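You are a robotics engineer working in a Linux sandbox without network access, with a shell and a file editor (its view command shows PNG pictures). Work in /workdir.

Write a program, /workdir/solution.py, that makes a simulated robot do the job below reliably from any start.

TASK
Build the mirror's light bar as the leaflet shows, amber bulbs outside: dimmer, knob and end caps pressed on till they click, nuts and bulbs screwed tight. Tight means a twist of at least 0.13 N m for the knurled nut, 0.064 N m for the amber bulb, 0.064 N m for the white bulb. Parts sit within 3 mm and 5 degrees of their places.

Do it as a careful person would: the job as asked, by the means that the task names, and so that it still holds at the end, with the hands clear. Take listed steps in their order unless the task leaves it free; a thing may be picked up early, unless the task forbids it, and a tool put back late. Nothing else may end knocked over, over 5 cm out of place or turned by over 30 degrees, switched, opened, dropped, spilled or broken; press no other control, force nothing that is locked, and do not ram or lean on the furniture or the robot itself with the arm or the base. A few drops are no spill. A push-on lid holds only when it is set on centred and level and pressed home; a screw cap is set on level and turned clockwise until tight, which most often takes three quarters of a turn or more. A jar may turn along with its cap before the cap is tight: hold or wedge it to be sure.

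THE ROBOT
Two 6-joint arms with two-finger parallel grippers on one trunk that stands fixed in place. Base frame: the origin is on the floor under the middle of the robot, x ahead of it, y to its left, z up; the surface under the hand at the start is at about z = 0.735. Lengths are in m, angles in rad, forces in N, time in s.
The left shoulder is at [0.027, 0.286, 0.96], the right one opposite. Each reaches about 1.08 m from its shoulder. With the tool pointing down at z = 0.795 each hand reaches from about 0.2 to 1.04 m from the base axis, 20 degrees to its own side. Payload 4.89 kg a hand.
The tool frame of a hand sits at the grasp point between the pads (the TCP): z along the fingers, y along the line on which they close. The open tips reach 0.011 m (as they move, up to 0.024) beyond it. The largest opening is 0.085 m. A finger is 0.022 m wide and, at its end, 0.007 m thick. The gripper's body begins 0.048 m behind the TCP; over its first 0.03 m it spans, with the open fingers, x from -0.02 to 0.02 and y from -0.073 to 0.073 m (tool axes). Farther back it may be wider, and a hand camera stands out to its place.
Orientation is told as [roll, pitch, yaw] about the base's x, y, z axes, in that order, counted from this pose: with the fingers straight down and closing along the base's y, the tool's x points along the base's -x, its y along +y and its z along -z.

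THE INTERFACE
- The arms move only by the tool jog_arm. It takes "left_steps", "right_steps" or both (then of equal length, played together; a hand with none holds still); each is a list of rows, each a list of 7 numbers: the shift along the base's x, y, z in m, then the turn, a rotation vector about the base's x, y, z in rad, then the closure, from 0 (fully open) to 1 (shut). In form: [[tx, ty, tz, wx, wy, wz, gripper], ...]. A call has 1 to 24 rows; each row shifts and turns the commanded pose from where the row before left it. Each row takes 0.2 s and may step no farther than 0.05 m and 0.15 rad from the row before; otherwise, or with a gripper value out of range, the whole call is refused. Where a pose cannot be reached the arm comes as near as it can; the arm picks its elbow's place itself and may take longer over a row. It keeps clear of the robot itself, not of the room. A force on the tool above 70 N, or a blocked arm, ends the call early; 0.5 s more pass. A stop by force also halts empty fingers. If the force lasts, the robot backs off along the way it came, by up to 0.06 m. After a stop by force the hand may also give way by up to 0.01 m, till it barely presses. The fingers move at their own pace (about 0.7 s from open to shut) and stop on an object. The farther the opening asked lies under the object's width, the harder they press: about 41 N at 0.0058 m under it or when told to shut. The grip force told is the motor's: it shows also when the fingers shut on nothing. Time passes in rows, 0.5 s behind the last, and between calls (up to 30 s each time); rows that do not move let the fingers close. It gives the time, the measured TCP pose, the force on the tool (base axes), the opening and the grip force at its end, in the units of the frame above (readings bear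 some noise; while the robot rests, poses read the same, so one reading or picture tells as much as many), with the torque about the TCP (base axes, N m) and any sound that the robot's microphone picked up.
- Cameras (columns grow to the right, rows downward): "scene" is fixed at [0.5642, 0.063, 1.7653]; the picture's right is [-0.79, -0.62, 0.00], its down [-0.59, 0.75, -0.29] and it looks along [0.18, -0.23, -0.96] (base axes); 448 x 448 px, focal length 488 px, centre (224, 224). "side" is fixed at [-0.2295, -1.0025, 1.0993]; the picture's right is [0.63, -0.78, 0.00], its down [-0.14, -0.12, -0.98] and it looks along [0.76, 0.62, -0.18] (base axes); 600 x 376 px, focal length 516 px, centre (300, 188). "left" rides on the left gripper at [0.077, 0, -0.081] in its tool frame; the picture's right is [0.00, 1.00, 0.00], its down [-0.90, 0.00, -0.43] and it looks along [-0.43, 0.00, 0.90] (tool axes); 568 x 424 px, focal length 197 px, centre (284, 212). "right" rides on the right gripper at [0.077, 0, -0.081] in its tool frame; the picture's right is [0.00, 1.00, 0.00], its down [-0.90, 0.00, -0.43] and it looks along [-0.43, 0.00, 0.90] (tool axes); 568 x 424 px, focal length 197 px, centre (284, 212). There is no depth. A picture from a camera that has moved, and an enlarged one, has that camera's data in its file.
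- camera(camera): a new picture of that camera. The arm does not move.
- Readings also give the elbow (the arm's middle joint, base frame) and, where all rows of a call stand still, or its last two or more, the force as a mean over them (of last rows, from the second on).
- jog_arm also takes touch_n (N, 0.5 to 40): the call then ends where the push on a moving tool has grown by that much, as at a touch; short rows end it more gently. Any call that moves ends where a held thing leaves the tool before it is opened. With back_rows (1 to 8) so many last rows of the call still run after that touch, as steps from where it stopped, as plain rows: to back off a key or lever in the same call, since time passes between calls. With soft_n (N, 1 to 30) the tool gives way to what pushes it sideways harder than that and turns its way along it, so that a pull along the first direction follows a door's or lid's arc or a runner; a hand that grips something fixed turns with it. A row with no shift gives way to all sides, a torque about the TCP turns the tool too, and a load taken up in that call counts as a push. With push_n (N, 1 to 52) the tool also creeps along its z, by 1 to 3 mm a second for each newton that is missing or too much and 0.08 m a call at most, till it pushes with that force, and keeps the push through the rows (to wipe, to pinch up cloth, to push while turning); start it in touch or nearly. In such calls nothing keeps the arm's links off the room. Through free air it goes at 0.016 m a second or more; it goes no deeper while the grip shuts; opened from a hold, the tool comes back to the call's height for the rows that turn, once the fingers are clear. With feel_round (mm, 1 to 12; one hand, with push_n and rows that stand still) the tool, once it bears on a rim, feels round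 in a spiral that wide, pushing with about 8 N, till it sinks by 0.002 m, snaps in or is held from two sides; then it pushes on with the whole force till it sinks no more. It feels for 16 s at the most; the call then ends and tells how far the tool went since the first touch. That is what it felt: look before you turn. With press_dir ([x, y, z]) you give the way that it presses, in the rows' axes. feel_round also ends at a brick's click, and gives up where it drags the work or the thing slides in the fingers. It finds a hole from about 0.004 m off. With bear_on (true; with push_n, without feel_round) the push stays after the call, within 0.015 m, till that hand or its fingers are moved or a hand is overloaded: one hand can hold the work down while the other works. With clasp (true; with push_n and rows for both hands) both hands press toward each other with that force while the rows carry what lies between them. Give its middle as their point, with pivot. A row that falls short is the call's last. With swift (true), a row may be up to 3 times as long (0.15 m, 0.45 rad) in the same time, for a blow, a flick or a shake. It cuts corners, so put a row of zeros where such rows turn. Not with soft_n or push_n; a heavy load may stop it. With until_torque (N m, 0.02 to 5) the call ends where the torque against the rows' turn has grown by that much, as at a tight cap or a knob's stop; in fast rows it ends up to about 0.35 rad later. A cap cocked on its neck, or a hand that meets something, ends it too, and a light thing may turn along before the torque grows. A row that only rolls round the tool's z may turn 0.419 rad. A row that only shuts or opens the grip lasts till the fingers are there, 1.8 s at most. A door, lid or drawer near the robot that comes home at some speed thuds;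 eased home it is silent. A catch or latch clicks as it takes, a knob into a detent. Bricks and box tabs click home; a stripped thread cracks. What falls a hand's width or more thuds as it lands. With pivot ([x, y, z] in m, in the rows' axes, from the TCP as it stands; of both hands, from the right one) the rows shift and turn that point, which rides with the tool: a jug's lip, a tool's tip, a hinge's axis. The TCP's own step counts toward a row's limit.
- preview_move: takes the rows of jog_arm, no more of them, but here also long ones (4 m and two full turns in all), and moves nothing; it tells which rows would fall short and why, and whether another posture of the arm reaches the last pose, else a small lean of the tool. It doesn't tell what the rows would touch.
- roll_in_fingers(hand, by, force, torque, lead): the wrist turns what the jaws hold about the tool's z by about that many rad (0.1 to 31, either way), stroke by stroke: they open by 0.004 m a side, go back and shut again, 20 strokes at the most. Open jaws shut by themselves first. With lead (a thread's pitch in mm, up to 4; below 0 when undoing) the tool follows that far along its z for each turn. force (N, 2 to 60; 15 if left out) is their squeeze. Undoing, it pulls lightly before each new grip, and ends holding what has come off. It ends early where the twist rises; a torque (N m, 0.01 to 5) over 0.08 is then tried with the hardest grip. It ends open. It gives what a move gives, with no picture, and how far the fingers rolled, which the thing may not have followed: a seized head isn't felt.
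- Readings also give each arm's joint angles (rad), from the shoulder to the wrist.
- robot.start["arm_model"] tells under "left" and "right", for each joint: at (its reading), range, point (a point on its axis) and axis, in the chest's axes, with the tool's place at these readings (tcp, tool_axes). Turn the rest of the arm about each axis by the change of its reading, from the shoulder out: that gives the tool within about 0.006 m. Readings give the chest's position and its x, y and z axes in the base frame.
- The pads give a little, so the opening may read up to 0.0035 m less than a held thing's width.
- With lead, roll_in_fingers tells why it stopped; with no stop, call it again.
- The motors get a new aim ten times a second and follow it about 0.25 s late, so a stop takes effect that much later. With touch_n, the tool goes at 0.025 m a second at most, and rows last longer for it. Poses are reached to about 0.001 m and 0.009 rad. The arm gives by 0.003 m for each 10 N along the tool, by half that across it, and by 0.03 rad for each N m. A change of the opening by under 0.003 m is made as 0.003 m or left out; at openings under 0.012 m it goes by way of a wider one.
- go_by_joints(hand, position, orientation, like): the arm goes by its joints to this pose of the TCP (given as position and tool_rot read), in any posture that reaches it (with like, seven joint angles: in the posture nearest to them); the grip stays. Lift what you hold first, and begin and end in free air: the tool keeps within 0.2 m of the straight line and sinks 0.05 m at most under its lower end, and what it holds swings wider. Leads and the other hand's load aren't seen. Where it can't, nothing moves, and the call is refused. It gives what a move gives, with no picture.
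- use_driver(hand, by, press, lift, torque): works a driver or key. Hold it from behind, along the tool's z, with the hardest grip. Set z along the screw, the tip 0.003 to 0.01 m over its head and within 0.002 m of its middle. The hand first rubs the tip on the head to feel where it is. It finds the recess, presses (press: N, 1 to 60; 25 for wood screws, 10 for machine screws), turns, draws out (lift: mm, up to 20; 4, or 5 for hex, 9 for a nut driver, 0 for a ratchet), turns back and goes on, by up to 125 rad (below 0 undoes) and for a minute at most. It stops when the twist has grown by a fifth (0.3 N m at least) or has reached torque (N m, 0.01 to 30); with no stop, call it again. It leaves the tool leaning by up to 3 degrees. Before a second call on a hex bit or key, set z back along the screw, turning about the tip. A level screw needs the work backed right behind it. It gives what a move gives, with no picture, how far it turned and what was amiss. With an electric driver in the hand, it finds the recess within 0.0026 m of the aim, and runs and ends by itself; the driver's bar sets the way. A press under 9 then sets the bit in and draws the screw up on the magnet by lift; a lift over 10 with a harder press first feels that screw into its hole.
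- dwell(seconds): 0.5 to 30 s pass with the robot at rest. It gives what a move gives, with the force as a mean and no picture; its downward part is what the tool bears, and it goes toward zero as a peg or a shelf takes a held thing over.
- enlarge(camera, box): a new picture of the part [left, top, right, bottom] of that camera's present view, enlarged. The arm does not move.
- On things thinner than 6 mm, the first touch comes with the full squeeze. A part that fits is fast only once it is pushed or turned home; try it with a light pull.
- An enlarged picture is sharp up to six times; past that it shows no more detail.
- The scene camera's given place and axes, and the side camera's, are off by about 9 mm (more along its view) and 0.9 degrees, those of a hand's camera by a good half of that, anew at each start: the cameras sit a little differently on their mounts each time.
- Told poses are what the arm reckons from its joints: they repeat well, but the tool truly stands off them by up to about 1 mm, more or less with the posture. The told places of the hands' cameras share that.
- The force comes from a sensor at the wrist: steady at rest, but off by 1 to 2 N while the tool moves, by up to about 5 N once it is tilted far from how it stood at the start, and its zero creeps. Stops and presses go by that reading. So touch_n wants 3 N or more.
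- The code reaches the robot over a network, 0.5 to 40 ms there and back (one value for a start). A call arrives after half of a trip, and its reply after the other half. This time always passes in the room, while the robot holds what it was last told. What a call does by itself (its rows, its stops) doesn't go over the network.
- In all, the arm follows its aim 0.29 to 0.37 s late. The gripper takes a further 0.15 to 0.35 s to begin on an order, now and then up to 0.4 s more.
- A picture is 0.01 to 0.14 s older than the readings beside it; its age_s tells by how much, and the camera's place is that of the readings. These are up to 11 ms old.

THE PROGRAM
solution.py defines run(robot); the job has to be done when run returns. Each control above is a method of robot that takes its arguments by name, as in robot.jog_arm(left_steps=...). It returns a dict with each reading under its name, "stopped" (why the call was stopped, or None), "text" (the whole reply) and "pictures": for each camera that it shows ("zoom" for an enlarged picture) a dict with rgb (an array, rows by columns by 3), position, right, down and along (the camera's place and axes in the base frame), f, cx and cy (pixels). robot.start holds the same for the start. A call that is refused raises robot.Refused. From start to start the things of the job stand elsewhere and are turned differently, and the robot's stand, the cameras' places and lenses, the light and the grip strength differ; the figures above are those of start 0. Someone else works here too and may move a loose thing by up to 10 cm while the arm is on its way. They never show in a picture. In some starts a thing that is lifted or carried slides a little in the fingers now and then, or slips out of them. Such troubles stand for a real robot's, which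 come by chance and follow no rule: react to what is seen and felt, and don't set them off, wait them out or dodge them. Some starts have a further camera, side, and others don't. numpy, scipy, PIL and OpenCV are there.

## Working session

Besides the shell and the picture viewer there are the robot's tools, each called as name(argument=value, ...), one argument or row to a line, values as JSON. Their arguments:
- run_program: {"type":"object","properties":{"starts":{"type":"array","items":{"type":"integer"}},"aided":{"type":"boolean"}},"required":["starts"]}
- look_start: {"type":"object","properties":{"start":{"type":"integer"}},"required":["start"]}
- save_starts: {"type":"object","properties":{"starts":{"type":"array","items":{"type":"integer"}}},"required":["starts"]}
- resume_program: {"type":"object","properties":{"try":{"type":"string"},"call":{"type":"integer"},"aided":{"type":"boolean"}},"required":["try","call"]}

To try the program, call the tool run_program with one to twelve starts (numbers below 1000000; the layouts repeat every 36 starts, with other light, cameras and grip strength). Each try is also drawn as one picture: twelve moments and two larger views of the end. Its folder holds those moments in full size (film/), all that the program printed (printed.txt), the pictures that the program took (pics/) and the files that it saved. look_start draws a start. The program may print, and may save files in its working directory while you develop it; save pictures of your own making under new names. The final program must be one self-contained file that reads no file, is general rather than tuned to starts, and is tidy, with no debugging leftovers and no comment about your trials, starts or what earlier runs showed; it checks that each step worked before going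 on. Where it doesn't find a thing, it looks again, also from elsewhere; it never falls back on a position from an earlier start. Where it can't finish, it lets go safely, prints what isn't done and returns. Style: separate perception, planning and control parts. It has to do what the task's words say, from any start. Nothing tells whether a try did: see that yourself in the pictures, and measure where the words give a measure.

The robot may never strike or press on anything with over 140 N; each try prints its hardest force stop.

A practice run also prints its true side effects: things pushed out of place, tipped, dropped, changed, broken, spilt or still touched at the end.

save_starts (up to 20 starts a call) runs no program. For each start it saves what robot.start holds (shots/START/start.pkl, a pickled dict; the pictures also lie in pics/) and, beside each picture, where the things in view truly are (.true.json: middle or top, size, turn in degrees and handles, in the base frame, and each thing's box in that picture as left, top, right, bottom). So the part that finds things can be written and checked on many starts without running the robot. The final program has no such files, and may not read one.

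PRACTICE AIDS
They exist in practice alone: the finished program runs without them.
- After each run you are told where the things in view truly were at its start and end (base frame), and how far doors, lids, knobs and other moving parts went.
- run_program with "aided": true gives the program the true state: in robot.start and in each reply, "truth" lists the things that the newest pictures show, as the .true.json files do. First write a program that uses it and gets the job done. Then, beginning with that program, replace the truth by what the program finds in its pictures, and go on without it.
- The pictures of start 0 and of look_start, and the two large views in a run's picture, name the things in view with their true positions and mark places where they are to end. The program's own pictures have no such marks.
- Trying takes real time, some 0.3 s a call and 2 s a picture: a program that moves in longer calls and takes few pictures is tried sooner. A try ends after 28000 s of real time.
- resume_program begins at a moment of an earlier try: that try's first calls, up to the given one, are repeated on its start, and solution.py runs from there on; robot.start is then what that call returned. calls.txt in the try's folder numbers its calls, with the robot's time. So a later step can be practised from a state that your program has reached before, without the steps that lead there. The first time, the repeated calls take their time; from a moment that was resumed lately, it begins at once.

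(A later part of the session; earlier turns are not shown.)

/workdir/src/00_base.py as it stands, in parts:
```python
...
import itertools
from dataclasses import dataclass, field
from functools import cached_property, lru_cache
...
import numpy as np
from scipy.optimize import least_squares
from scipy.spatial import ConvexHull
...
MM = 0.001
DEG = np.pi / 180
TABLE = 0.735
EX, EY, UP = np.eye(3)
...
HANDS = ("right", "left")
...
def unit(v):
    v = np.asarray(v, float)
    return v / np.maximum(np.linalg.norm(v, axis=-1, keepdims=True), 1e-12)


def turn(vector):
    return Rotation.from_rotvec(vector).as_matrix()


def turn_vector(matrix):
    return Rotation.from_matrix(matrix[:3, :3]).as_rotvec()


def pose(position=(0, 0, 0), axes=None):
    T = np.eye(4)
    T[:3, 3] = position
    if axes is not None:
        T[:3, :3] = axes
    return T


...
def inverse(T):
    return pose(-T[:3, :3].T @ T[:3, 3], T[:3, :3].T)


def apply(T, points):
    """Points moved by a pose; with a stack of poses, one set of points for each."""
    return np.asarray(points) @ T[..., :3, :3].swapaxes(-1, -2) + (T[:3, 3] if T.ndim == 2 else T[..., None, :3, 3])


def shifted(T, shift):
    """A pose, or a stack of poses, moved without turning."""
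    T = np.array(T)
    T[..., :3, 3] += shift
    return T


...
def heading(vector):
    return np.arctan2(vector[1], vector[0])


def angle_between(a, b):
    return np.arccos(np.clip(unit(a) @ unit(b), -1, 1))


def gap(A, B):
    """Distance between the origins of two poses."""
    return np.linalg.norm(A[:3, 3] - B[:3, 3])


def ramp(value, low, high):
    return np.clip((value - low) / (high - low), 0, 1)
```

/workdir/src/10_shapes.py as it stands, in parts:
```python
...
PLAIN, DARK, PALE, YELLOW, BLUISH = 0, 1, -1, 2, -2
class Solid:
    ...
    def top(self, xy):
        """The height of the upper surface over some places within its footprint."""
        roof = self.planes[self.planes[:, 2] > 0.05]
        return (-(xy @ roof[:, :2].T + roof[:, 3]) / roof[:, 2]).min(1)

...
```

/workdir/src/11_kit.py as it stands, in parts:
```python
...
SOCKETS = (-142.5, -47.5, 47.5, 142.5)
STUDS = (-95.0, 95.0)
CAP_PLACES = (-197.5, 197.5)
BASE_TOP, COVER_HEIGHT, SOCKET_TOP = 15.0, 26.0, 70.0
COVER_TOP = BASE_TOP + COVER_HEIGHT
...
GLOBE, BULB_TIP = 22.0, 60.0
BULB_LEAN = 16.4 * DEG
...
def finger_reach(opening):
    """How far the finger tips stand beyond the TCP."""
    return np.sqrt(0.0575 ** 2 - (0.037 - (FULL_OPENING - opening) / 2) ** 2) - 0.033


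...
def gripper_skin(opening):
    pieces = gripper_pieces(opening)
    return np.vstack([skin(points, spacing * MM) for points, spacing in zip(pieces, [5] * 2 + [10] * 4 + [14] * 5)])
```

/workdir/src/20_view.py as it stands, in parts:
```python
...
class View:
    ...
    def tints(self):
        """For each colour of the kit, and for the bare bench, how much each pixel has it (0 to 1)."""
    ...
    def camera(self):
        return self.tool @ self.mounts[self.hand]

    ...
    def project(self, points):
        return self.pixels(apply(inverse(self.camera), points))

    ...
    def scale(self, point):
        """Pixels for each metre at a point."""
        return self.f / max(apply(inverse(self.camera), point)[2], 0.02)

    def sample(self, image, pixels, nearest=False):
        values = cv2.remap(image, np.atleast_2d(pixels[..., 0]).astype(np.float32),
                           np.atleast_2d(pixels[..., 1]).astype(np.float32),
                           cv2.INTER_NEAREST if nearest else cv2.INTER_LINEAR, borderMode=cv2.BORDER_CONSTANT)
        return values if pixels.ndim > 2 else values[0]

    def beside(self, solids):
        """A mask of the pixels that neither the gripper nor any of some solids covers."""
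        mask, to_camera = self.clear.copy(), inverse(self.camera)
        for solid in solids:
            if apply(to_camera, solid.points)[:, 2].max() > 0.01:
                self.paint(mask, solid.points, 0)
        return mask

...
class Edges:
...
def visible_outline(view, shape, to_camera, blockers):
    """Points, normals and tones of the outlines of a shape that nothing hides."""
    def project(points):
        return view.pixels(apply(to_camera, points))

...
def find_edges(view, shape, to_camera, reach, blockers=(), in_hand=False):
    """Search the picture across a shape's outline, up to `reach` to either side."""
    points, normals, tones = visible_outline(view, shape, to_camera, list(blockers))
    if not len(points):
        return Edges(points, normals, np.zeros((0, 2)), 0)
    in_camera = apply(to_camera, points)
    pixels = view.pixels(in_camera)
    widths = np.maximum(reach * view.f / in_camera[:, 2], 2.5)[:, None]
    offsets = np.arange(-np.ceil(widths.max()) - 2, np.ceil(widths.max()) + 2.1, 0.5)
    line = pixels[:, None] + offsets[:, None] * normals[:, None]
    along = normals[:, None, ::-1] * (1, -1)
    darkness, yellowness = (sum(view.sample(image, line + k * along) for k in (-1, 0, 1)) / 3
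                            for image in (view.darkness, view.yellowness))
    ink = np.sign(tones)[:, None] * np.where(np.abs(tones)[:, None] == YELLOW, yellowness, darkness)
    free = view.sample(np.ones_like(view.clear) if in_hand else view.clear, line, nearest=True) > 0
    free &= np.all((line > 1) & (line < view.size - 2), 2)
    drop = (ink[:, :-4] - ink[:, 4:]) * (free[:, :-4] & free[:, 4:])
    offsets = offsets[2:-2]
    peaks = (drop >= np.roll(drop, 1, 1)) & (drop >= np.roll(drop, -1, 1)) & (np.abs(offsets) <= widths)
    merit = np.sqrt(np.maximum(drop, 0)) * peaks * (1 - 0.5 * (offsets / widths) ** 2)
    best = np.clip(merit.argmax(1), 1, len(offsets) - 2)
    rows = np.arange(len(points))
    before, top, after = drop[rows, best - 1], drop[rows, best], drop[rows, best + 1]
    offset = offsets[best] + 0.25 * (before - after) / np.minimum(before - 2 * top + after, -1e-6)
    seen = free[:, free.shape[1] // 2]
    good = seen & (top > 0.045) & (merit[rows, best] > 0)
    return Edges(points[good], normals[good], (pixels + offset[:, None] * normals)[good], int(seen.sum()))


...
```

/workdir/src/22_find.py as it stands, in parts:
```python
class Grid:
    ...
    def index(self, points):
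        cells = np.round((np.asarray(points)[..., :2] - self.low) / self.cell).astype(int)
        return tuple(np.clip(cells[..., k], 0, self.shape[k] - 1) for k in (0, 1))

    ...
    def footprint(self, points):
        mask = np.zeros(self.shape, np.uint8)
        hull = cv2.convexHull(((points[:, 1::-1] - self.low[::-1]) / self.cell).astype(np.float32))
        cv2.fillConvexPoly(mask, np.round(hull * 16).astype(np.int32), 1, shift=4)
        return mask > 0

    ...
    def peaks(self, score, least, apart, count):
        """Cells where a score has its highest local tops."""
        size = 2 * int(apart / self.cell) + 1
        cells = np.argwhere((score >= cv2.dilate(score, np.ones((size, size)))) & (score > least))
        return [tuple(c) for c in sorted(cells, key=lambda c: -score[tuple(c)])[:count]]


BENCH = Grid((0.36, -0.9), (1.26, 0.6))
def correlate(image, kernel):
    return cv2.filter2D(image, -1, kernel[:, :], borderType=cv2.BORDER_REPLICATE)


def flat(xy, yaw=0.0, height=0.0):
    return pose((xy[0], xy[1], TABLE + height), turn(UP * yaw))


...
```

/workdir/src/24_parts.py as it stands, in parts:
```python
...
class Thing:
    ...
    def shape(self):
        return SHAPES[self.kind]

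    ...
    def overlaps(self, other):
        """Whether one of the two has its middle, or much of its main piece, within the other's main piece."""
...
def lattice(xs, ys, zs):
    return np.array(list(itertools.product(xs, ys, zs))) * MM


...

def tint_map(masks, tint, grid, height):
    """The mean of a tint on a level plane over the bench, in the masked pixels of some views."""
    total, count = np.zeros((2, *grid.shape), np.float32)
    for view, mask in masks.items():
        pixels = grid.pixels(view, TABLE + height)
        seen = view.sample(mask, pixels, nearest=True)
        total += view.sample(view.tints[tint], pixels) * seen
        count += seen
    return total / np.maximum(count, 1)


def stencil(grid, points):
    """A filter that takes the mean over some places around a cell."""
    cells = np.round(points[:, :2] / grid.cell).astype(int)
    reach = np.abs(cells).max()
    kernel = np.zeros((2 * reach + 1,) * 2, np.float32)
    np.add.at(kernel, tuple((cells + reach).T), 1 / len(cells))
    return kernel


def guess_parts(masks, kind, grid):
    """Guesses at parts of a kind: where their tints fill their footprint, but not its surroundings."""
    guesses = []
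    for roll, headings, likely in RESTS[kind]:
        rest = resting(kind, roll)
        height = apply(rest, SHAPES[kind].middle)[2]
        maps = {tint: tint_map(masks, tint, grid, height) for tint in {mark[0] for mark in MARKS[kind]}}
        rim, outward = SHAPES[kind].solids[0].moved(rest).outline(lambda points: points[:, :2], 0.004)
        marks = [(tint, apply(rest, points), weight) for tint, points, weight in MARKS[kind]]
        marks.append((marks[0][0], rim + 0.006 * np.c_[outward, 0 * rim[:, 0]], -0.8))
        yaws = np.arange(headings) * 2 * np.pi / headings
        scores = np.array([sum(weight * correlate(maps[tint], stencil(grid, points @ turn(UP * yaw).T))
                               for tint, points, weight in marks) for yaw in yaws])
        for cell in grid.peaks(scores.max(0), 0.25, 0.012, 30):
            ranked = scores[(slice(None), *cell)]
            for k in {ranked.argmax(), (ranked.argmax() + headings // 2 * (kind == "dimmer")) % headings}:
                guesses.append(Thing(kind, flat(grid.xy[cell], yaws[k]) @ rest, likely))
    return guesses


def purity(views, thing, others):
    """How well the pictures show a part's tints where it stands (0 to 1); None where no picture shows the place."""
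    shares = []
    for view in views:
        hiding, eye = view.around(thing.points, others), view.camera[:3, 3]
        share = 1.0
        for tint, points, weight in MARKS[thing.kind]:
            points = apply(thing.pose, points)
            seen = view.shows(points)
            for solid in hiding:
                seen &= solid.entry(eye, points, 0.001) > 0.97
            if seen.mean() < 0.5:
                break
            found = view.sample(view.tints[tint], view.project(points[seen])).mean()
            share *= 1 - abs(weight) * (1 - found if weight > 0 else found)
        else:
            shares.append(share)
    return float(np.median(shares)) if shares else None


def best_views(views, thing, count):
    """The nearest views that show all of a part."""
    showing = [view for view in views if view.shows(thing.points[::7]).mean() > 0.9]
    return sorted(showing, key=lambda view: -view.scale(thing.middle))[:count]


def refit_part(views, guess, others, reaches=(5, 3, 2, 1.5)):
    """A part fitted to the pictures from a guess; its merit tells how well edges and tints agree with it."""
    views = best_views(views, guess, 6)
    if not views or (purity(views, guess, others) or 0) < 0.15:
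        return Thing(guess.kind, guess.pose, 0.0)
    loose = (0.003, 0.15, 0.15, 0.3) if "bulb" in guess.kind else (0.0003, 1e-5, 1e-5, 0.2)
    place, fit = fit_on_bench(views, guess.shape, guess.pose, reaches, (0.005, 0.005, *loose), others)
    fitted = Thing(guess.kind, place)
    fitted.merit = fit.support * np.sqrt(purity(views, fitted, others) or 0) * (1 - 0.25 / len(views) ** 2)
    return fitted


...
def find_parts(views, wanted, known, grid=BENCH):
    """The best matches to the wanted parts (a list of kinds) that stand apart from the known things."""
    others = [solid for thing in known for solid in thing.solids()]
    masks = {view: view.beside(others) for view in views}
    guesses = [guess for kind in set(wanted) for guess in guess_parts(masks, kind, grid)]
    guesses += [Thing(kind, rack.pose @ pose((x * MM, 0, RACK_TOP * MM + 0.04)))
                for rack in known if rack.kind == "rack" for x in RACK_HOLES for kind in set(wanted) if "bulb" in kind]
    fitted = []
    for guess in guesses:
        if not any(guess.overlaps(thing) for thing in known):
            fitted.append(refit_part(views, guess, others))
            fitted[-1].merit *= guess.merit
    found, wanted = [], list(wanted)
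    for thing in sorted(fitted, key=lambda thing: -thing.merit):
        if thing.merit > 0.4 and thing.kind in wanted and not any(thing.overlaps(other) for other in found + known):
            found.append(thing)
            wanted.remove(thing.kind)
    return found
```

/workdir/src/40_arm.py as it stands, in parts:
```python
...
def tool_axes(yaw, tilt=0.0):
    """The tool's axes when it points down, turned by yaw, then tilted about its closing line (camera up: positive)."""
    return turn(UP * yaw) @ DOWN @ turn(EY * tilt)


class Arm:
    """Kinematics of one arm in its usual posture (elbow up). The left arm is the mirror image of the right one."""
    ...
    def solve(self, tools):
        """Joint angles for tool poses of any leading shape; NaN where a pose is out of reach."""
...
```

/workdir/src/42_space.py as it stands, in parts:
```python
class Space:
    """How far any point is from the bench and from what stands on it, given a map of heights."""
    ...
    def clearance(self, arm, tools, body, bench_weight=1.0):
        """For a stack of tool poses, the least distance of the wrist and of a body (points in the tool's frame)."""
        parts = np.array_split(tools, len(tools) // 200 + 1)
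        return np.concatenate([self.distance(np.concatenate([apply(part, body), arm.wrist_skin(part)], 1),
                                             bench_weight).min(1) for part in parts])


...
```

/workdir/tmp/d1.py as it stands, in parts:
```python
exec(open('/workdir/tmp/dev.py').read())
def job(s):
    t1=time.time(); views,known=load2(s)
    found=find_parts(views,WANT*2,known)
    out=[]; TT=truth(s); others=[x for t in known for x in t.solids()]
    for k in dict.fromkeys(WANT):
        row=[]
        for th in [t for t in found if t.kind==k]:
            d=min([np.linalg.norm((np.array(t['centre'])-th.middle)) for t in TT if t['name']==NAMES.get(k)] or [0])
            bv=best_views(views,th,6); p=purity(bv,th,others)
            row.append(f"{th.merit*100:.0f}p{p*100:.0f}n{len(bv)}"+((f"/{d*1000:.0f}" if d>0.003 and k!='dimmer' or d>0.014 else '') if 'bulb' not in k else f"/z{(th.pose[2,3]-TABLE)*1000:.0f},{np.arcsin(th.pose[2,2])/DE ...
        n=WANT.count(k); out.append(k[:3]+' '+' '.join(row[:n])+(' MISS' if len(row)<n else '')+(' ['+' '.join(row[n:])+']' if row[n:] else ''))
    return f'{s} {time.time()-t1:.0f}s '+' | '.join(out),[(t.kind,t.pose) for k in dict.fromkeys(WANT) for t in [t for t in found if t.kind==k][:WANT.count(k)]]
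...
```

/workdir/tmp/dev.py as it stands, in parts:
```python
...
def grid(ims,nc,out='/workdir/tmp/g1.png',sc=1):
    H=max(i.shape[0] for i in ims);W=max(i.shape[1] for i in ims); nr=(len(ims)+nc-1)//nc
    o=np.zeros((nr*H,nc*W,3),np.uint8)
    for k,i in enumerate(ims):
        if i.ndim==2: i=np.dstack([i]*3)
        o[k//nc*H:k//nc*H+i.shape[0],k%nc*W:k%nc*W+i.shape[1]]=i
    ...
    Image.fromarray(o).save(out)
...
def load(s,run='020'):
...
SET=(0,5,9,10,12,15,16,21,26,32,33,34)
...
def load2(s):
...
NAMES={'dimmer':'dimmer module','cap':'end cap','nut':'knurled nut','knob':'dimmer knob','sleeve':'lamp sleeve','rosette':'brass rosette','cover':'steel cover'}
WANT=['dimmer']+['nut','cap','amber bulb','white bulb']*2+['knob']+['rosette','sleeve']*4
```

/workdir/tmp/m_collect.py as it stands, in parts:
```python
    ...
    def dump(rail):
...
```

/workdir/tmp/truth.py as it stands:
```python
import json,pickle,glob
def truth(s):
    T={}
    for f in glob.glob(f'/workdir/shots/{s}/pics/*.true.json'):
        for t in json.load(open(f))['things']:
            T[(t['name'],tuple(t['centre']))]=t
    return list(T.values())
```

```bash
cd /workdir && python3 - <<'E'
p='src/20_view.py'; s=open(p).read()
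s=s.replace('''    def beside(self, solids):''','''    def ink(self, pixels, tones):
        """Along each row of pixels, what is higher within a piece of that row's tone than around it."""
        darkness, yellowness = self.sample(self.darkness, pixels), self.sample(self.yellowness, pixels)
        return np.sign(tones)[:, None] * np.where(np.abs(tones)[:, None] == YELLOW, yellowness, darkness)

    def beside(self, solids):''')
s=s.replace("""    darkness, yellowness = (sum(view.sample(image, line + k * along) for k in (-1, 0, 1)) / 3
                            for image in (view.darkness, view.yellowness))
    ink = np.sign(tones)[:, None] * np.where(np.abs(tones)[:, None] == YELLOW, yellowness, darkness)
""","""    ink = sum(view.ink(line + k * along, tones) for k in (-1, 0, 1)) / 3
""")
open(p,'w').write(s)
p='src/24_parts.py'; s=open(p).read()
old=s[s.index("def tint_map"):s.index("def stencil")]
s=s.replace(old,'''def tint_map(masks, tint, grid, height):
    """Where all of some views show a tint in their masked pixels, on a level plane over the bench."""
    lack, count = np.zeros((2, *grid.shape), np.float32)
    for view, mask in masks.items():
        pixels = grid.pixels(view, TABLE + height)
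        seen = view.sample(mask, pixels, nearest=True)
        lack += (1 - view.sample(view.tints[tint], pixels)) ** 2 * seen
        count += seen
    return (1 - np.sqrt(lack / np.maximum(count, 1))) * (count > 0)


''')
old=s[s.index("        marks.append((marks[0][0]"):s.index("def purity")]
s=s.replace(old,'''        marks.append((marks[0][0], rim + 0.007 * np.c_[outward, 0 * rim[:, 0]], -sum(max(m[2], 0) for m in marks)))
        yaws = np.arange(headings) * 2 * np.pi / headings
        scores = np.array([sum(weight * correlate(maps[tint], stencil(grid, points @ turn(UP * yaw).T))
                               for tint, points, weight in marks) for yaw in yaws])
        for cell in grid.peaks(scores.max(0), 0.15, 0.012, 40):
            yaw = yaws[scores[(slice(None), *cell)].argmax()]
            for reverse in (0, np.pi) if kind == "dimmer" and roll else (0,):
                guesses.append(Thing(kind, flat(grid.xy[cell], yaw + reverse) @ rest, likely))
    return guesses


def settle_guess(views, guess):
    """Shift and turn a guess over the bench to where its outline has the most contrast."""
    shifts = lattice(range(-12, 13, 2), range(-12, 13, 2), (0,))
    about, scored = pose(guess.middle), []
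    for yaw in (0,) if guess.upright and guess.kind not in ("cap", "dimmer") else np.arange(-3, 4) * 14 * DEG:
        place, score = about @ pose(axes=turn(UP * yaw)) @ inverse(about) @ guess.pose, np.zeros(len(shifts))
        for view in best_views(views, guess, 4):
            points, normals, tones = visible_outline(view, guess.shape, inverse(view.camera) @ place, [])
            if len(points):
                pixels = view.project(apply(place, points)[:, None] + shifts)
                step = normals[:, None] * max(0.002 * view.scale(guess.middle), 2)
                score += np.clip(view.ink(pixels - step, tones) - view.ink(pixels + step, tones), 0, 0.3).mean(0)
        scored.append((score.max(), shifted(place, shifts[score.argmax()])))
    return Thing(guess.kind, max(scored, key=lambda pair: pair[0])[1])


''')
s=s.replace("def refit_part(views, guess, others, reaches=(5, 3, 2, 1.5)):","def refit_part(views, guess, others, reaches=(4, 3, 2, 1.5)):")
s=s.replace("""    if not views or (purity(views, guess, others) or 0) < 0.15:
        return""","""    if not views:
        return""")
s=s.replace("""        if not any(guess.overlaps(thing) for thing in known):
            fitted.append(refit_part(views, guess, others))""","""        if not any(map(guess.overlaps, known)) and (purity(best_views(views, guess, 6), guess, others) or 0) > 0.2:
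            fitted.append(refit_part(views, settle_guess(views, guess), others))""")
s=s.replace("not any(thing.overlaps(other) for other in found + known)","not any(map(thing.overlaps, found + known))")
open(p,'w').write(s)
E
OMP_NUM_THREADS=1 python3 tmp/d1.py | sed 's/p[0-9]*n6//g; s/p[0-9]*n[345]//g'
```

```text
multiprocessing.pool.RemoteTraceback: 
"""
Traceback (most recent call last):
  File "/workdir/tmp/d1.py", line 11, in job
    row.append(f"{th.merit*100:.0f}p{p*100:.0f}n{len(bv)}"+((f"/{d*1000:.0f}" if d>0.003 and k!='dimmer' or d>0.014 else '') if 'bulb' not in k else f"/z{(th.pose[2,3]-TABLE)*1000:.0f},{np.arcsin(th.pose[2,2])/DEG:.0f}"))
                                     ~^~~~
TypeError: unsupported operand type(s) for *: 'NoneType' and 'int'
"""

The above exception was the direct cause of the following exception:

Traceback (most recent call last):
  File "/workdir/tmp/d1.py", line 17, in <module>
    R=mp.Pool(2).map(job,S)
TypeError: unsupported operand type(s) for *: 'NoneType' and 'int'
```

```bash
cd /workdir && sed -i 's/p=purity(bv,th,others)$/p=purity(bv,th,others) or 0/' tmp/d1.py && OMP_NUM_THREADS=1 python3 tmp/d1.py | sed 's/p[0-9]*n6//g; s/p[0-9]*n[345]//g'
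```

```text
0 22s dim 77 | nut 92 81 | cap 88 78 | amb 77/z22,17 62/z22,17 | whi 81/z22,16 70/z22,17 [41p0n0/z21,16] | kno 96 [40p91n2/924] | ros 81 77 74 74 | sle 98 97 97 95
5 21s dim 62p100n1 | nut 95 89 [43p100n1/489] | cap 96 94 | amb 49/z21,15 42/z66,89 | whi 83/z23,13 74/z23,17 | kno 95 [42p87n2/1147] | ros 78 77 76 73 | sle 98 98 98 81
9 22s dim 90 | nut 89 70 | cap 87 84 [50/117] | amb 69/z21,18 66/z21,16 | whi 84/z22,17 82/z22,16 [45p100n1/z22,16 42/z24,16] | kno 81 | ros 74 72 69 68 | sle 99 97 96 78p69n2
10 21s dim 88 | nut 71 68p77n2 | cap 86 79 | amb 67/z22,20 55/z65,90 | whi 80p84n2/z22,16 66/z23,19 [52p91n1/z22,16 42p100n1/z23,15] | kno 94 | ros 71 70 70 68 | sle 92 81p100n2 78 75
12 20s dim 75 | nut 87 83p86n2 | cap 85 84 [44p0n0/493 44/224] | amb 78/z22,18 56/z22,17 | whi 86/z22,16 69p80n2/z22,16 | kno 92 | ros 74 70 69 65 | sle 97 94 90 90
15 20s dim 85p97n2 | nut 86 82 | cap 94 72 | amb 83/z21,19 78/z21,19 | whi 88/z21,15 81/z22,17 | kno 94 | ros 73 73p91n2 72 66 | sle 99 98 93 89
16 20s dim 75 | nut 89 89 | cap 98 78p79n2 | amb 76/z22,22 53/z21,16 | whi 86/z22,18 72/z22,16 [41p100n1/z22,18] | kno 98 | ros 77 76 73 73 | sle 99 99 97 97
21 19s dim 77p97n2 | nut 87 82 | cap 93 91 | amb 80/z21,17 51/z64,89 | whi 67p88n2/z22,15 65/z22,17 [47p96n2/z24,14 46p100n1/z23,19] | kno 97 | ros 73 70 70 70 | sle 98 98 87 81
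26 20s dim 67 | nut 89 82 [42p85n1/189] | cap 91 84 | amb 84/z21,18 62/z22,17 | whi 89/z22,15 79/z23,17 | kno 98 | ros 86 73 71 70 | sle 99 96 86p97n2 82
32 21s dim 50 | nut 60 49 | cap 96 75 [42p70n1/398] | amb 70/z21,20 54/z21,17 | whi 78/z22,16 67p68n2/z68,88 | kno 79 | ros 76 58 55 53 | sle 87 85p96n2 74 71
33 19s dim 79 | nut 75 68p86n2 | cap 87 83 | amb 73/z21,19 59/z21,18 | whi 73/z21,16 48/z67,89 [44p82n1/z22,15 43p95n2/z22,16] | kno 82 | ros 72 69 68 67 | sle 87 87 85 78
34 21s dim 87 | nut 76 71 [47p100n1/789] | cap 91 87 [42/267 42p75n1/587] | amb 80/z22,17 65/z22,19 | whi 86p100n2/z67,89 80/z22,16 | kno 97 [53p93n2/883] | ros 78 76 72 70 | sle 93 86 76 48p91n1
```

```bash
cd /workdir && cat > src/28_scene.py <<'E'


def spot(size):
    return cv2.getStructuringElement(cv2.MORPH_ELLIPSE, (size, size))


def map_bench(views, solids):
    """Two maps: the heights of whatever stands on the bench besides some known solids, and where the bench is firm."""
    masks = {view: cv2.erode(view.beside(solids), spot(7)) for view in views}

    def tally(height):
        seen, bare = np.zeros((2, *BENCH.shape), np.float32)
        for view, mask in masks.items():
            pixels = BENCH.pixels(view, TABLE + height)
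            shown = view.sample(mask, pixels, nearest=True)
            seen += shown
            bare += shown * view.sample(view.tints["bare"], pixels)
        return seen, bare

    seen, bare = tally(0)
    open_bench = cv2.morphologyEx((bare > 0.7 * np.maximum(seen, 1)).astype(np.uint8), cv2.MORPH_OPEN, spot(9))
    front = np.where(open_bench.any(0), open_bench.argmax(0), BENCH.shape[0])
    front = grey_opening(front, size=121, mode="nearest")
    on_bench = np.arange(BENCH.shape[0])[:, None] >= front
    covered = on_bench & (seen > 0) & (bare < np.clip(0.3 * seen, 0.7, 1.5))
    standing = cv2.morphologyEx(covered.astype(np.uint8), cv2.MORPH_OPEN, spot(5)) > 0
    heights = np.zeros(BENCH.shape, np.float32)
    for level in np.array([6, 12, 20, 30, 42, 56, 72, 90, 115, 145, 180]) * MM:
        heights[standing] = level
        seen, bare = tally(level)
        standing &= (seen > 0) & (bare < np.clip(0.3 * seen, 0.7, 1.5))
    return cv2.morphologyEx(heights, cv2.MORPH_CLOSE, spot(7)), on_bench & ~covered


class Scene:
    """What is known of the bench: the rail with the parts built on, the loose things and the clutter around them."""

    def __init__(self):
        self.rail = None
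        self.built = []
        self.loose = []
        self.clutter = np.full(BENCH.shape, 0.11, np.float32)
        self.firm = np.zeros(BENCH.shape, bool)

    @property
    def assembly(self):
        """The rail and the built parts, whose poses are kept in the rail's frame."""
        if self.rail is None:
            return []
        return [Thing("rail", self.rail)] + [Thing(part.kind, self.rail @ part.pose) for part in self.built]

    def things(self, without=()):
        return self.assembly + [thing for thing in self.loose if thing not in without]

    def solids(self, without=()):
        return [solid for thing in self.things(without) for solid in thing.solids()]

    def heights(self, without=()):
        heights = self.clutter.copy()
        for solid in self.solids(without):
            cells = BENCH.footprint(solid.points)
            tops = np.clip(solid.top(BENCH.xy[cells]), solid.points[:, 2].min(), solid.points[:, 2].max())
            heights[cells] = np.maximum(heights[cells], tops - TABLE)
        return heights
E
sed -i 's/^from scipy.optimize import least_squares/from scipy.ndimage import grey_opening\nfrom scipy.optimize import least_squares/' src/00_base.py
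cat >> tmp/dev.py <<'E'
def load3(s):
    views,known=load2(s); F=pickle.load(open('/workdir/tmp/found.pkl','rb'))[s]
    sc=Scene(); sc.rail=known[0].pose; sc.loose=known[1:]+[Thing(*a) for a in F]
    return views,sc
def showmap(sc,H=None):
    H=sc.heights() if H is None else H
    im=cv2.applyColorMap(np.clip(np.sqrt(H/0.18)*255,0,255).astype(np.uint8),cv2.COLORMAP_TURBO)[...,::-1].copy()
    im[(H==0)&sc.firm]=(200,200,200); im[(H==0)&~sc.firm]=(90,90,90)
    return im[::-1,::-1].copy()
E
cat > tmp/a1.py <<'E'
exec(open('/workdir/tmp/dev.py').read())
ims=[];out={}
for s in SET:
    views,sc=load3(s); t0=time.time()
    sc.clutter,sc.firm=map_bench(views,sc.solids()); out[s]=(sc.clutter,sc.firm)
    im=showmap(sc); cv2.putText(im,str(s),(5,440),0,1,(255,0,0),2); ims.append(im)
print(time.time()-t0)
pickle.dump(out,open('tmp/maps.pkl','wb'))
grid(ims,3,sc=0.62)
E
python3 tmp/a1.py
```

```text
3.061521053314209
```

View /workdir/tmp/g1.png

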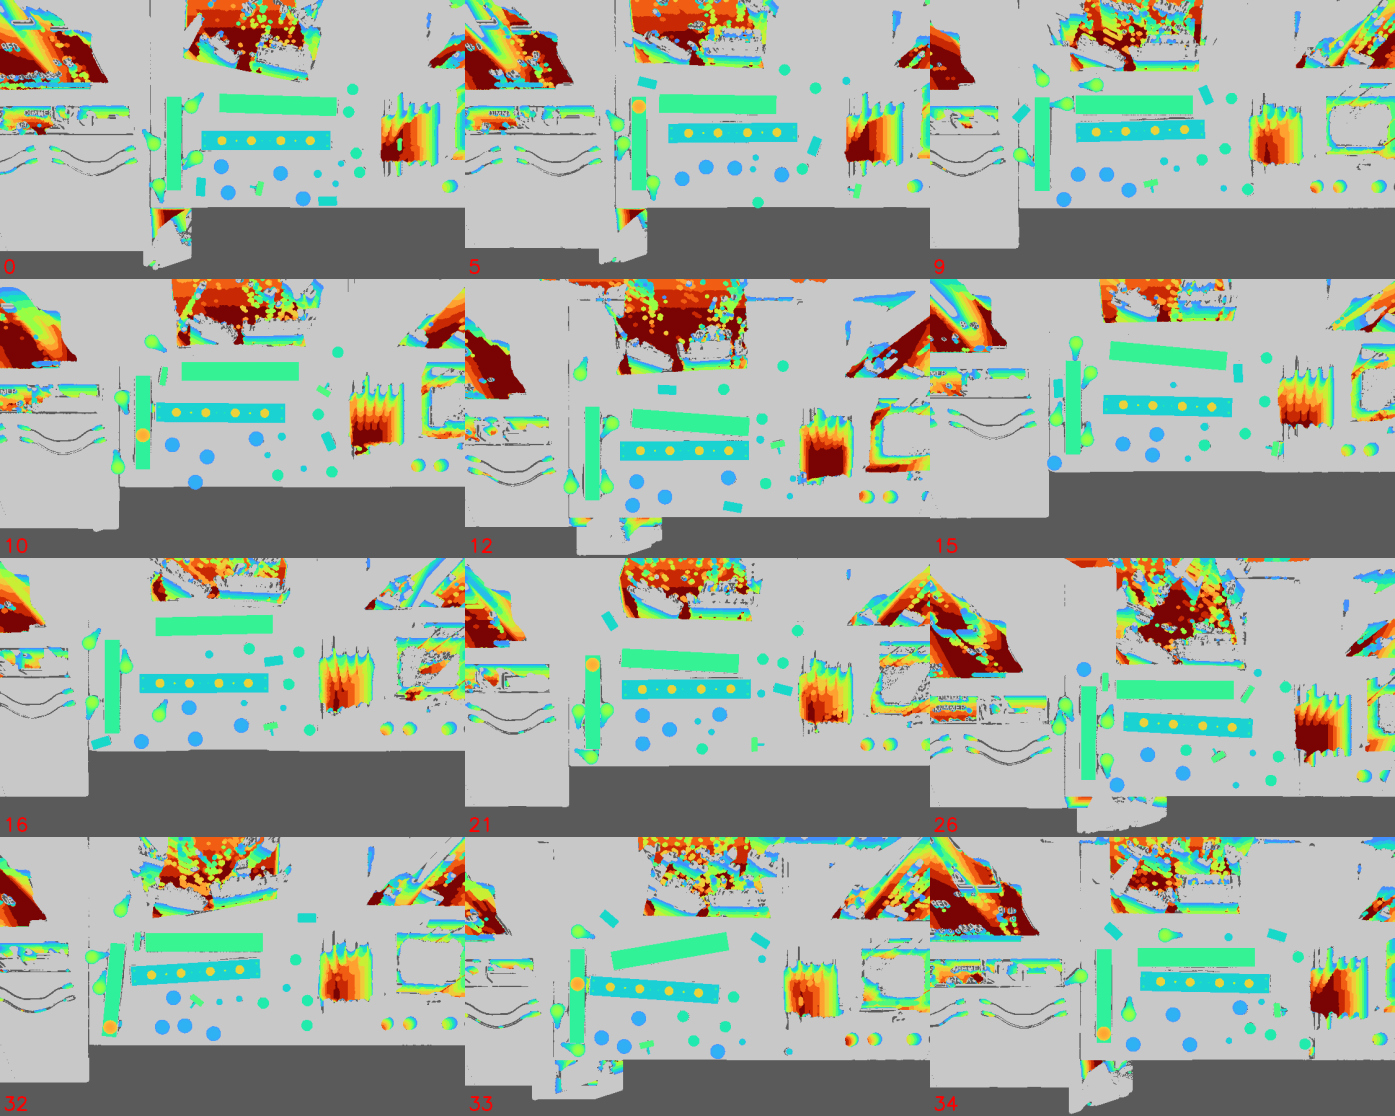

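```bash
cd /workdir && python3 - <<'E'
p='src/28_scene.py'; s=open(p).read()
old=s[s.index("def spot"):s.index("class Scene")]
new='''def morph(image, operation, size):
    """Open or close a map with a disc of some cells across."""
    return cv2.morphologyEx(image.astype(np.uint8), operation, cv2.getStructuringElement(cv2.MORPH_ELLIPSE, (size, size))) > 0


def map_bench(views, solids):
    """Two maps: the heights of whatever stands on the bench besides some known solids, and where the bench is firm."""
    masks = {view: morph(view.beside(solids), cv2.MORPH_ERODE, 7).astype(np.uint8) for view in views}

    def tally(height, slant=np.inf):
        seen, bare = np.zeros((2, *BENCH.shape), np.float32)
        for view, mask in masks.items():
            pixels, eye = BENCH.pixels(view, TABLE + height), view.camera[:3, 3]
            shown = view.sample(mask, pixels, nearest=True) * (eye[0] - BENCH.xy[..., 0] < slant * (eye[2] - TABLE))
            seen += shown
            bare += shown * view.sample(view.tints["bare"], pixels)
        return seen, bare

    def covered(height):
        seen, bare = tally(height)
        return (seen > 0) & (bare < np.clip(0.3 * seen, 0.7, 1.5))

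    def massive(cells):
        return binary_fill_holes(morph(morph(cells, cv2.MORPH_OPEN, 5), cv2.MORPH_CLOSE, 15))

    seen, bare = tally(0, slant=0.8)
    open_bench = morph(bare > 0.7 * np.maximum(seen, 1), cv2.MORPH_OPEN, 9)
    front = np.where(open_bench.any(0), open_bench.argmax(0), BENCH.shape[0])
    on_bench = np.arange(BENCH.shape[0])[:, None] >= grey_opening(front, size=121, mode="nearest") + 2
    marked = on_bench & covered(0)
    standing, heights = massive(marked), np.zeros(BENCH.shape, np.float32)
    for level in np.array([6, 12, 20, 30, 42, 56, 72, 90, 115, 145, 180]) * MM:
        heights[standing] = level
        standing &= massive(covered(level) & standing)
    return heights, on_bench & ~morph(marked, cv2.MORPH_CLOSE, 25)


'''
s=s.replace(old,new)
open(p,'w').write(s)
E
sed -i 's/import grey_opening/import binary_fill_holes, grey_opening/' src/00_base.py; sed -i 's/grid(ims,3,sc=0.62)/grid(ims,4,sc=0.45)/' tmp/a1.py; python3 tmp/a1.py
```

```text
3.1282715797424316
```

View /workdir/tmp/g1.png

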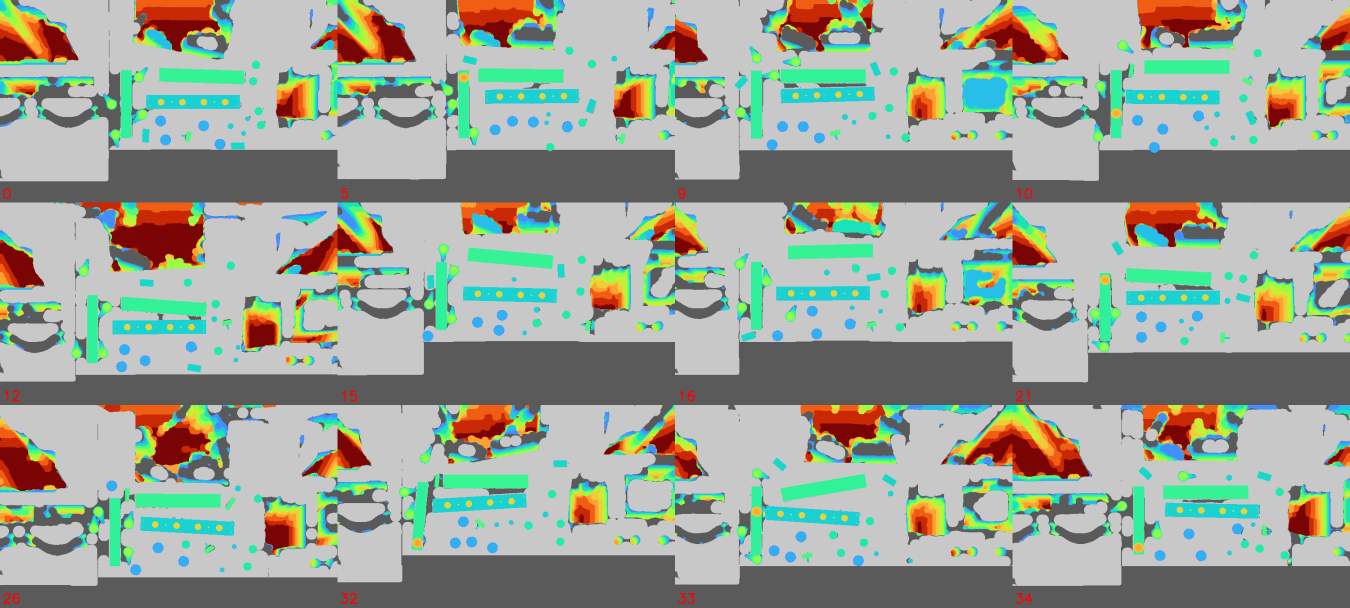

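```bash
cd /workdir && cat > src/44_plan.py <<'E'


@dataclass
class Seat:
    """A part's place in the rail's frame; `entry` is how far above it the part first meets the rail's fittings."""
    kind: str
    x: float
    height: float
    entry: float

    @property
    def pose(self):
        return pose((self.x * MM, 0, self.height * MM))

    def __str__(self):
        return f"the {self.kind} at {self.x:+.0f} mm"


# The leaflet's steps, in their order.
LEAFLET = [
    [Seat("dimmer", 0, BASE_TOP, 8)],
    [Seat("cover", 0, BASE_TOP, 32)],
    [Seat("nut", x, COVER_TOP, 11) for x in STUDS],
    [Seat("knob", 0, COVER_TOP + 3, 11)] + [Seat("cap", x, BASE_TOP, 11) for x in CAP_PLACES],
    [Seat("rosette", x, COVER_TOP, 29) for x in SOCKETS],
    [Seat("sleeve", x, COVER_TOP + 10, 19) for x in SOCKETS],
    [Seat(f"{colour} bulb", x, 110, 20) for colour, x in zip(("amber", "white", "white", "amber"), SOCKETS)],
]

BOXES = ("dimmer", "cap", "cover")
TILTS = np.array([0, -12, 12, -25, 25, -37, 37, -45, 45, -53, 53]) * DEG
YAWS = np.arange(24) * 15 * DEG
TIP_ROOM = 0.0018
HOVER = 0.045


@dataclass
class Move:
    """How a hand takes a part (`grasp` is the tool's pose in the part's frame) and where it puts it."""
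    hand: str
    grasp: np.ndarray
    width: float
    opening: float
    cost: float
    goal: np.ndarray = None
    final: bool = False


def grip_axes(thing):
    """Axes of the tool whose pads would lie flat on a part, or touch it on a diameter."""
    axes = thing.pose[:3, :3]
    if "bulb" in thing.kind:
        every = [turn(UP * yaw) @ turn(EX * roll * DEG) @ tool_axes(0, tilt)
                 for yaw in YAWS for roll in (0, -20, 20, -35, 35) for tilt in TILTS]
        return [a for a in every if abs(a[:, 1] @ axes[:, 2]) < 0.42]
    if thing.kind in BOXES:
        sides = {"cover": (1,), "dimmer": (0, 1), "cap": (0, 1, 2)}[thing.kind]
        yaws = [heading(sign * axes[:, k]) - np.pi / 2 for k in sides if abs(axes[2, k]) < 0.5 for sign in (1, -1)]
    elif abs(axes[2, 2]) > 0.7:
        yaws = YAWS
    else:
        yaws = heading(axes[:, 2]) + np.array([0, np.pi])
    return [tool_axes(yaw, tilt) for yaw in yaws for tilt in TILTS]


def grips(thing, up):
    """Triples (tool pose, width, cost) of grips whose tips stay off the ground, now and when `up` points up."""
    main, points = apply(thing.pose, thing.shape.solids[0].points), thing.points
    centre = thing.pose[:3, 3] if "bulb" in thing.kind else thing.middle
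    shifts = {"cover": np.arange(-100, 101, 20), "cap": (0, -4.5, 4.5), "dimmer": (0, -4.5, 4.5)}.get(thing.kind, (0, -4, 4))
    for axes in grip_axes(thing):
        x, y, z = axes.T
        width = 2 * GLOBE * MM if "bulb" in thing.kind else round(np.ptp(main @ y), 3)
        tilt = angle_between(z, -UP)
        for shift in np.array((0,) if "bulb" in thing.kind else shifts) * MM:
            start = centre + shift * (unit(x * (1, 1, 0)) if thing.kind == "cover" else x)
            depth = min([0.014 if "bulb" in thing.kind else 0.009] + [
                (start @ n - (points @ n).min() - TIP_ROOM - 0.011 * abs(n @ x) - (width / 2 + 0.012) * abs(n @ y))
                / -(n @ z) for n in (UP, thing.pose[:3, :3] @ up) if n @ z < -0.05])
            if depth > 0.002:
                off_centre = (shift / 0.06) ** 2 if thing.kind == "cover" else abs(shift) / 0.02
                cost = 0.6 * (tilt / (45 * DEG)) ** 2 + ramp(depth, 0.007, 0.001) + off_centre + 2 * abs(y[2])
                yield pose(start + (depth - finger_reach(width)) * z, axes), width, cost


def way_out(tools):
    """The direction in which open fingers leave a part: as nearly upward as they can without brushing it."""
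    closing = tools[..., :3, 1]
    return unit(UP - closing * closing[..., 2:])


def strain(arm, tools, rise):
    """A cost for working at some tool poses and above them; infinite where that is out of reach."""
    joints, above = arm.solve(tools), arm.solve(shifted(tools, rise))
    cost = ramp(np.minimum(joints[..., 2], above[..., 2]), 0.75, 0.25) + 0.5 * ramp(np.abs(joints[..., 5]), 1.4, 3.0)
    return np.where(np.isfinite(cost), cost, np.inf)


def crowding(arm, space, tools, opening):
    """A cost for having the open gripper at some tool poses; infinite where it would touch something."""
    body = gripper_skin(round(opening, 3))
    room = np.minimum(space.clearance(arm, tools, body, 5),
                      space.clearance(arm, shifted(tools, 0.02 * way_out(tools)), body, 5))
    return np.where(room > 0.0008, 3 * ramp(room, 0.008, 0.0) ** 2, np.inf)


def picks(arms, space, thing, up):
    """The ways to take a part that are in reach and clear, the best first."""
    options, moves = list(grips(thing, up)), []
    for (hand, arm), width in itertools.product(arms.items(), {width for _, width, _ in options}):
        tools, costs = (np.array([option[k] for option in options if option[1] == width]) for k in (0, 2))
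        costs = costs + strain(arm, tools, HOVER * way_out(tools))
        tools, costs = tools[np.isfinite(costs)], costs[np.isfinite(costs)]
        if len(tools):
            openings = width + np.array([0.014, 0.007])
            extra = np.array([crowding(arm, space, tools, opening) for opening in openings]) + [[0], [0.5]]
            moves += [Move(hand, inverse(thing.pose) @ tool, width, openings[k], cost)
                      for tool, k, cost in zip(tools, extra.argmin(0), costs + extra.min(0)) if np.isfinite(cost)]
    return sorted(moves, key=lambda move: move.cost)


def deliveries(arms, space, moves, goals, most_tilt, rise):
    """For each goal that one of the moves can take its part to, the best such move."""
    best = {}
    for hand, width in {(move.hand, move.width) for move in moves}:
        own = [move for move in moves if (move.hand, move.width) == (hand, width)]
        tools = np.array(goals)[:, None] @ np.array([move.grasp for move in own])
        tilts = np.arccos(np.clip(-tools[..., 2, 2], -1, 1))
        costs = [move.cost for move in own] + strain(arms[hand], tools, rise * UP) + 0.6 * (tilts / (45 * DEG)) ** 2
        costs[(tilts > most_tilt) | (np.abs(tools[..., 2, 1]) > 0.6)] = np.inf
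        ranked = np.argsort(costs, axis=1)[:, :max(1200 // len(goals), 6)]
        pairs = [(g, m) for g, row in enumerate(ranked) for m in row if np.isfinite(costs[g, m])]
        if pairs:
            extras = crowding(arms[hand], space, np.array([tools[pair] for pair in pairs]), width + 0.007)
            for (g, m), extra in zip(pairs, extras):
                if costs[g, m] + extra < (best[g].cost if g in best else np.inf):
                    best[g] = replace(own[m], cost=costs[g, m] + extra, goal=goals[g])
    return sorted(best.values(), key=lambda move: move.cost)


def laid(thing, up):
    """A part's pose on the bench, with its middle over the origin, when the direction `up` of its own frame is up."""
    axes = Rotation.align_vectors([UP], [up])[0].as_matrix()
    return pose(np.r_[-(axes @ thing.shape.middle)[:2], -(thing.shape.points @ axes.T)[:, 2].min()], axes)


def next_ups(thing):
    """Directions of a part's own frame that may be up when it is set down again, the more useful first."""
    now = thing.pose[2, :3]
    if "bulb" in thing.kind:
        spins = YAWS[::6] if thing.upright else [heading(now)]
        return [turn(UP * spin) @ (np.cos(BULB_LEAN), 0, np.sin(BULB_LEAN)) for spin in spins]
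    if now[2] < -0.7:
        return [EY, -EY]
    return [UP] if thing.upright else [UP, unit(now * (1, 1, 0))]


class Planner:
    """Finds the next move that brings one part nearer to its seat."""

    def __init__(self, arms, scene, thing):
        self.arms, self.scene, self.thing = arms, scene, thing
        self.space = Space(scene.heights([thing]))

    def to_seat(self, thing, seat):
        """The best move straight to the seat, or None."""
        if not (thing.upright or "bulb" in thing.kind):
            return None
        goals = [self.scene.rail @ seat.pose @ pose(axes=turn(UP * yaw))
                 for yaw in ((0, np.pi) if thing.kind in BOXES else YAWS)]
        if thing.kind == "cover":
            goals = [min(goals, key=lambda goal: angle_between(goal[:3, 0], thing.pose[:3, 0]))]
        most_tilt = {"cover": 26, "rosette": 26, "sleeve": 38, "amber bulb": 76, "white bulb": 76}.get(thing.kind, 1)
        moves = deliveries(self.arms, self.space, picks(self.arms, self.space, thing, UP), goals, most_tilt * DEG,
                           seat.entry * MM + 0.03)
        return replace(moves[0], final=True) if moves else None

    def spots(self, near):
        """Places on the bench with room for the part and for the fingers around it."""
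        radius = np.linalg.norm(self.thing.shape.points - self.thing.shape.middle, axis=1).max()
        firm = cv2.distanceTransform(self.scene.firm.astype(np.uint8), cv2.DIST_L2, 5) * BENCH.cell
        room = np.minimum(self.space.layers[..., 0], firm + 0.008) - radius
        merit = np.minimum(room, 0.045) - 0.1 * np.linalg.norm(BENCH.xy - near, axis=-1)
        return [BENCH.xy[cell] for cell in BENCH.peaks(np.where(room > 0.014, merit, -1).astype(np.float32), -0.5, 0.03, 8)]

    def to_bench(self, thing, up, spots):
        """Moves that set a part down again at one of some spots, the best first; likelier spots are favoured."""
        moves, rest = picks(self.arms, self.space, thing, up)[:150], laid(thing, up)
        ranked = []
        for rank, spot in enumerate(spots):
            found = deliveries(self.arms, self.space, moves, [flat(spot, yaw) @ rest for yaw in YAWS], 56 * DEG, HOVER)
            round_one = up @ UP > 0.9 and thing.kind not in BOXES
            ranked += [replace(move, cost=move.cost + 0.15 * rank) for move in found[:1 if round_one else 24]]
            if len(ranked) >= 40:
                break
        return sorted(ranked, key=lambda move: move.cost)

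    def toward(self, seat, thing=None, stops=2):
        """The first of the moves that lead to the seat by way of so many stops at most, with their whole cost; or None."""
        thing = thing or self.thing
        best = self.to_seat(thing, seat)
        if not stops or thing.kind == "cover" or (best and best.cost < 4):
            return best
        spots = self.spots((0.66, apply(self.scene.rail, seat.pose[:3, 3])[1] / 3))
        for further, up in itertools.product(range(stops), next_ups(thing)):
            tried = []
            for move in self.to_bench(thing, up, spots):
                if len(tried) >= (3 if further else 10) or (best and best.cost < move.cost + 3):
                    break
                if all(gap(move.goal, other) > 0.02 or np.linalg.norm(turn_vector(move.goal @ inverse(other))) > 0.7
                       for other in tried):
                    tried.append(move.goal)
                    rest = self.toward(seat, Thing(thing.kind, move.goal), further)
                    if rest and (not best or move.cost + rest.cost + 1.5 < best.cost):
                        best = replace(move, cost=move.cost + rest.cost + 1.5)
            if best and best.cost < 9:
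                break
        return best
E
sed -i 's/^from dataclasses import dataclass, field/from dataclasses import dataclass, field, replace/' src/00_base.py
cat > tmp/p1.py <<'E'
exec(open('/workdir/tmp/dev.py').read())
def job(s):
    views,sc=load3(s); sc.clutter,sc.firm=pickle.load(open('tmp/maps.pkl','rb'))[s]; del views
    st=pickle.load(open(f'shots/{s}/start.pkl','rb')); arms={h:Arm(st,h) for h in HANDS}; out=[]; T0=time.time()
    for seat in [x for step in LEAFLET for x in step]:
        P=apply(sc.rail,seat.pose[:3,3])
        th=min([t for t in sc.loose if t.kind==seat.kind],key=lambda t:np.linalg.norm(t.middle-P)); o=seat.kind[:3]+':'
        for k in range(4):
            m=Planner(arms,sc,th).toward(seat)
            if m is None: o+='FAIL'; break
            tp=th.pose@m.grasp; tq=m.goal@m.grasp
            tl=lambda T:f'{angle_between(T[:3,2],-UP)/DEG:.0f}'
            o+=f'{m.hand[0].upper()}{m.cost:.1f}'+(f'({tl(tp)},{tl(tq)})' if tl(tp)+tl(tq)!='00' else '')+('n' if m.opening-m.width<0.01 else '')
            if m.final: break
            o+='>'; th.pose=m.goal
        sc.loose.remove(th); sc.built.append(Thing(seat.kind,seat.pose)); out.append(o)
    return f'{s} {time.time()-T0:.0f}s '+' '.join(out)
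import multiprocessing as mp
cv2.setNumThreads(1)
for r in mp.Pool(2).imap(job,list(map(int,sys.argv[1:])) or SET): print(r,flush=True)
E
OMP_NUM_THREADS=1 python3 tmp/p1.py 0 5
```

```text
0 69s dim:FAIL cov:R0.1 nut:FAIL nut:FAIL kno:R1.2 cap:FAIL cap:FAIL ros:R2.9 ros:R2.9 ros:R2.9 ros:R2.9 sle:R0.7(12,12) sle:R0.7(12,12) sle:R0.7(12,12) sle:R0.8(12,12) amb:R1.6(23,52) whi:R1.8(23,54) whi:FAIL amb:R1.8(32,43)
5 69s dim:FAIL cov:R0.4 nut:FAIL nut:FAIL kno:R4.0(12,12)>R1.1 cap:FAIL cap:FAIL ros:R2.8 ros:R2.8 ros:R2.8 ros:R2.8 sle:R0.7(12,12) sle:R0.7(12,12) sle:R1.6(25,25) sle:R0.8(12,12) amb:R0.5(25,26) whi:L6.2(32,33)>R0.8(37,38) whi:L6.8(41,41)>R0.8(37,37) amb:L1.0(25,52)
```

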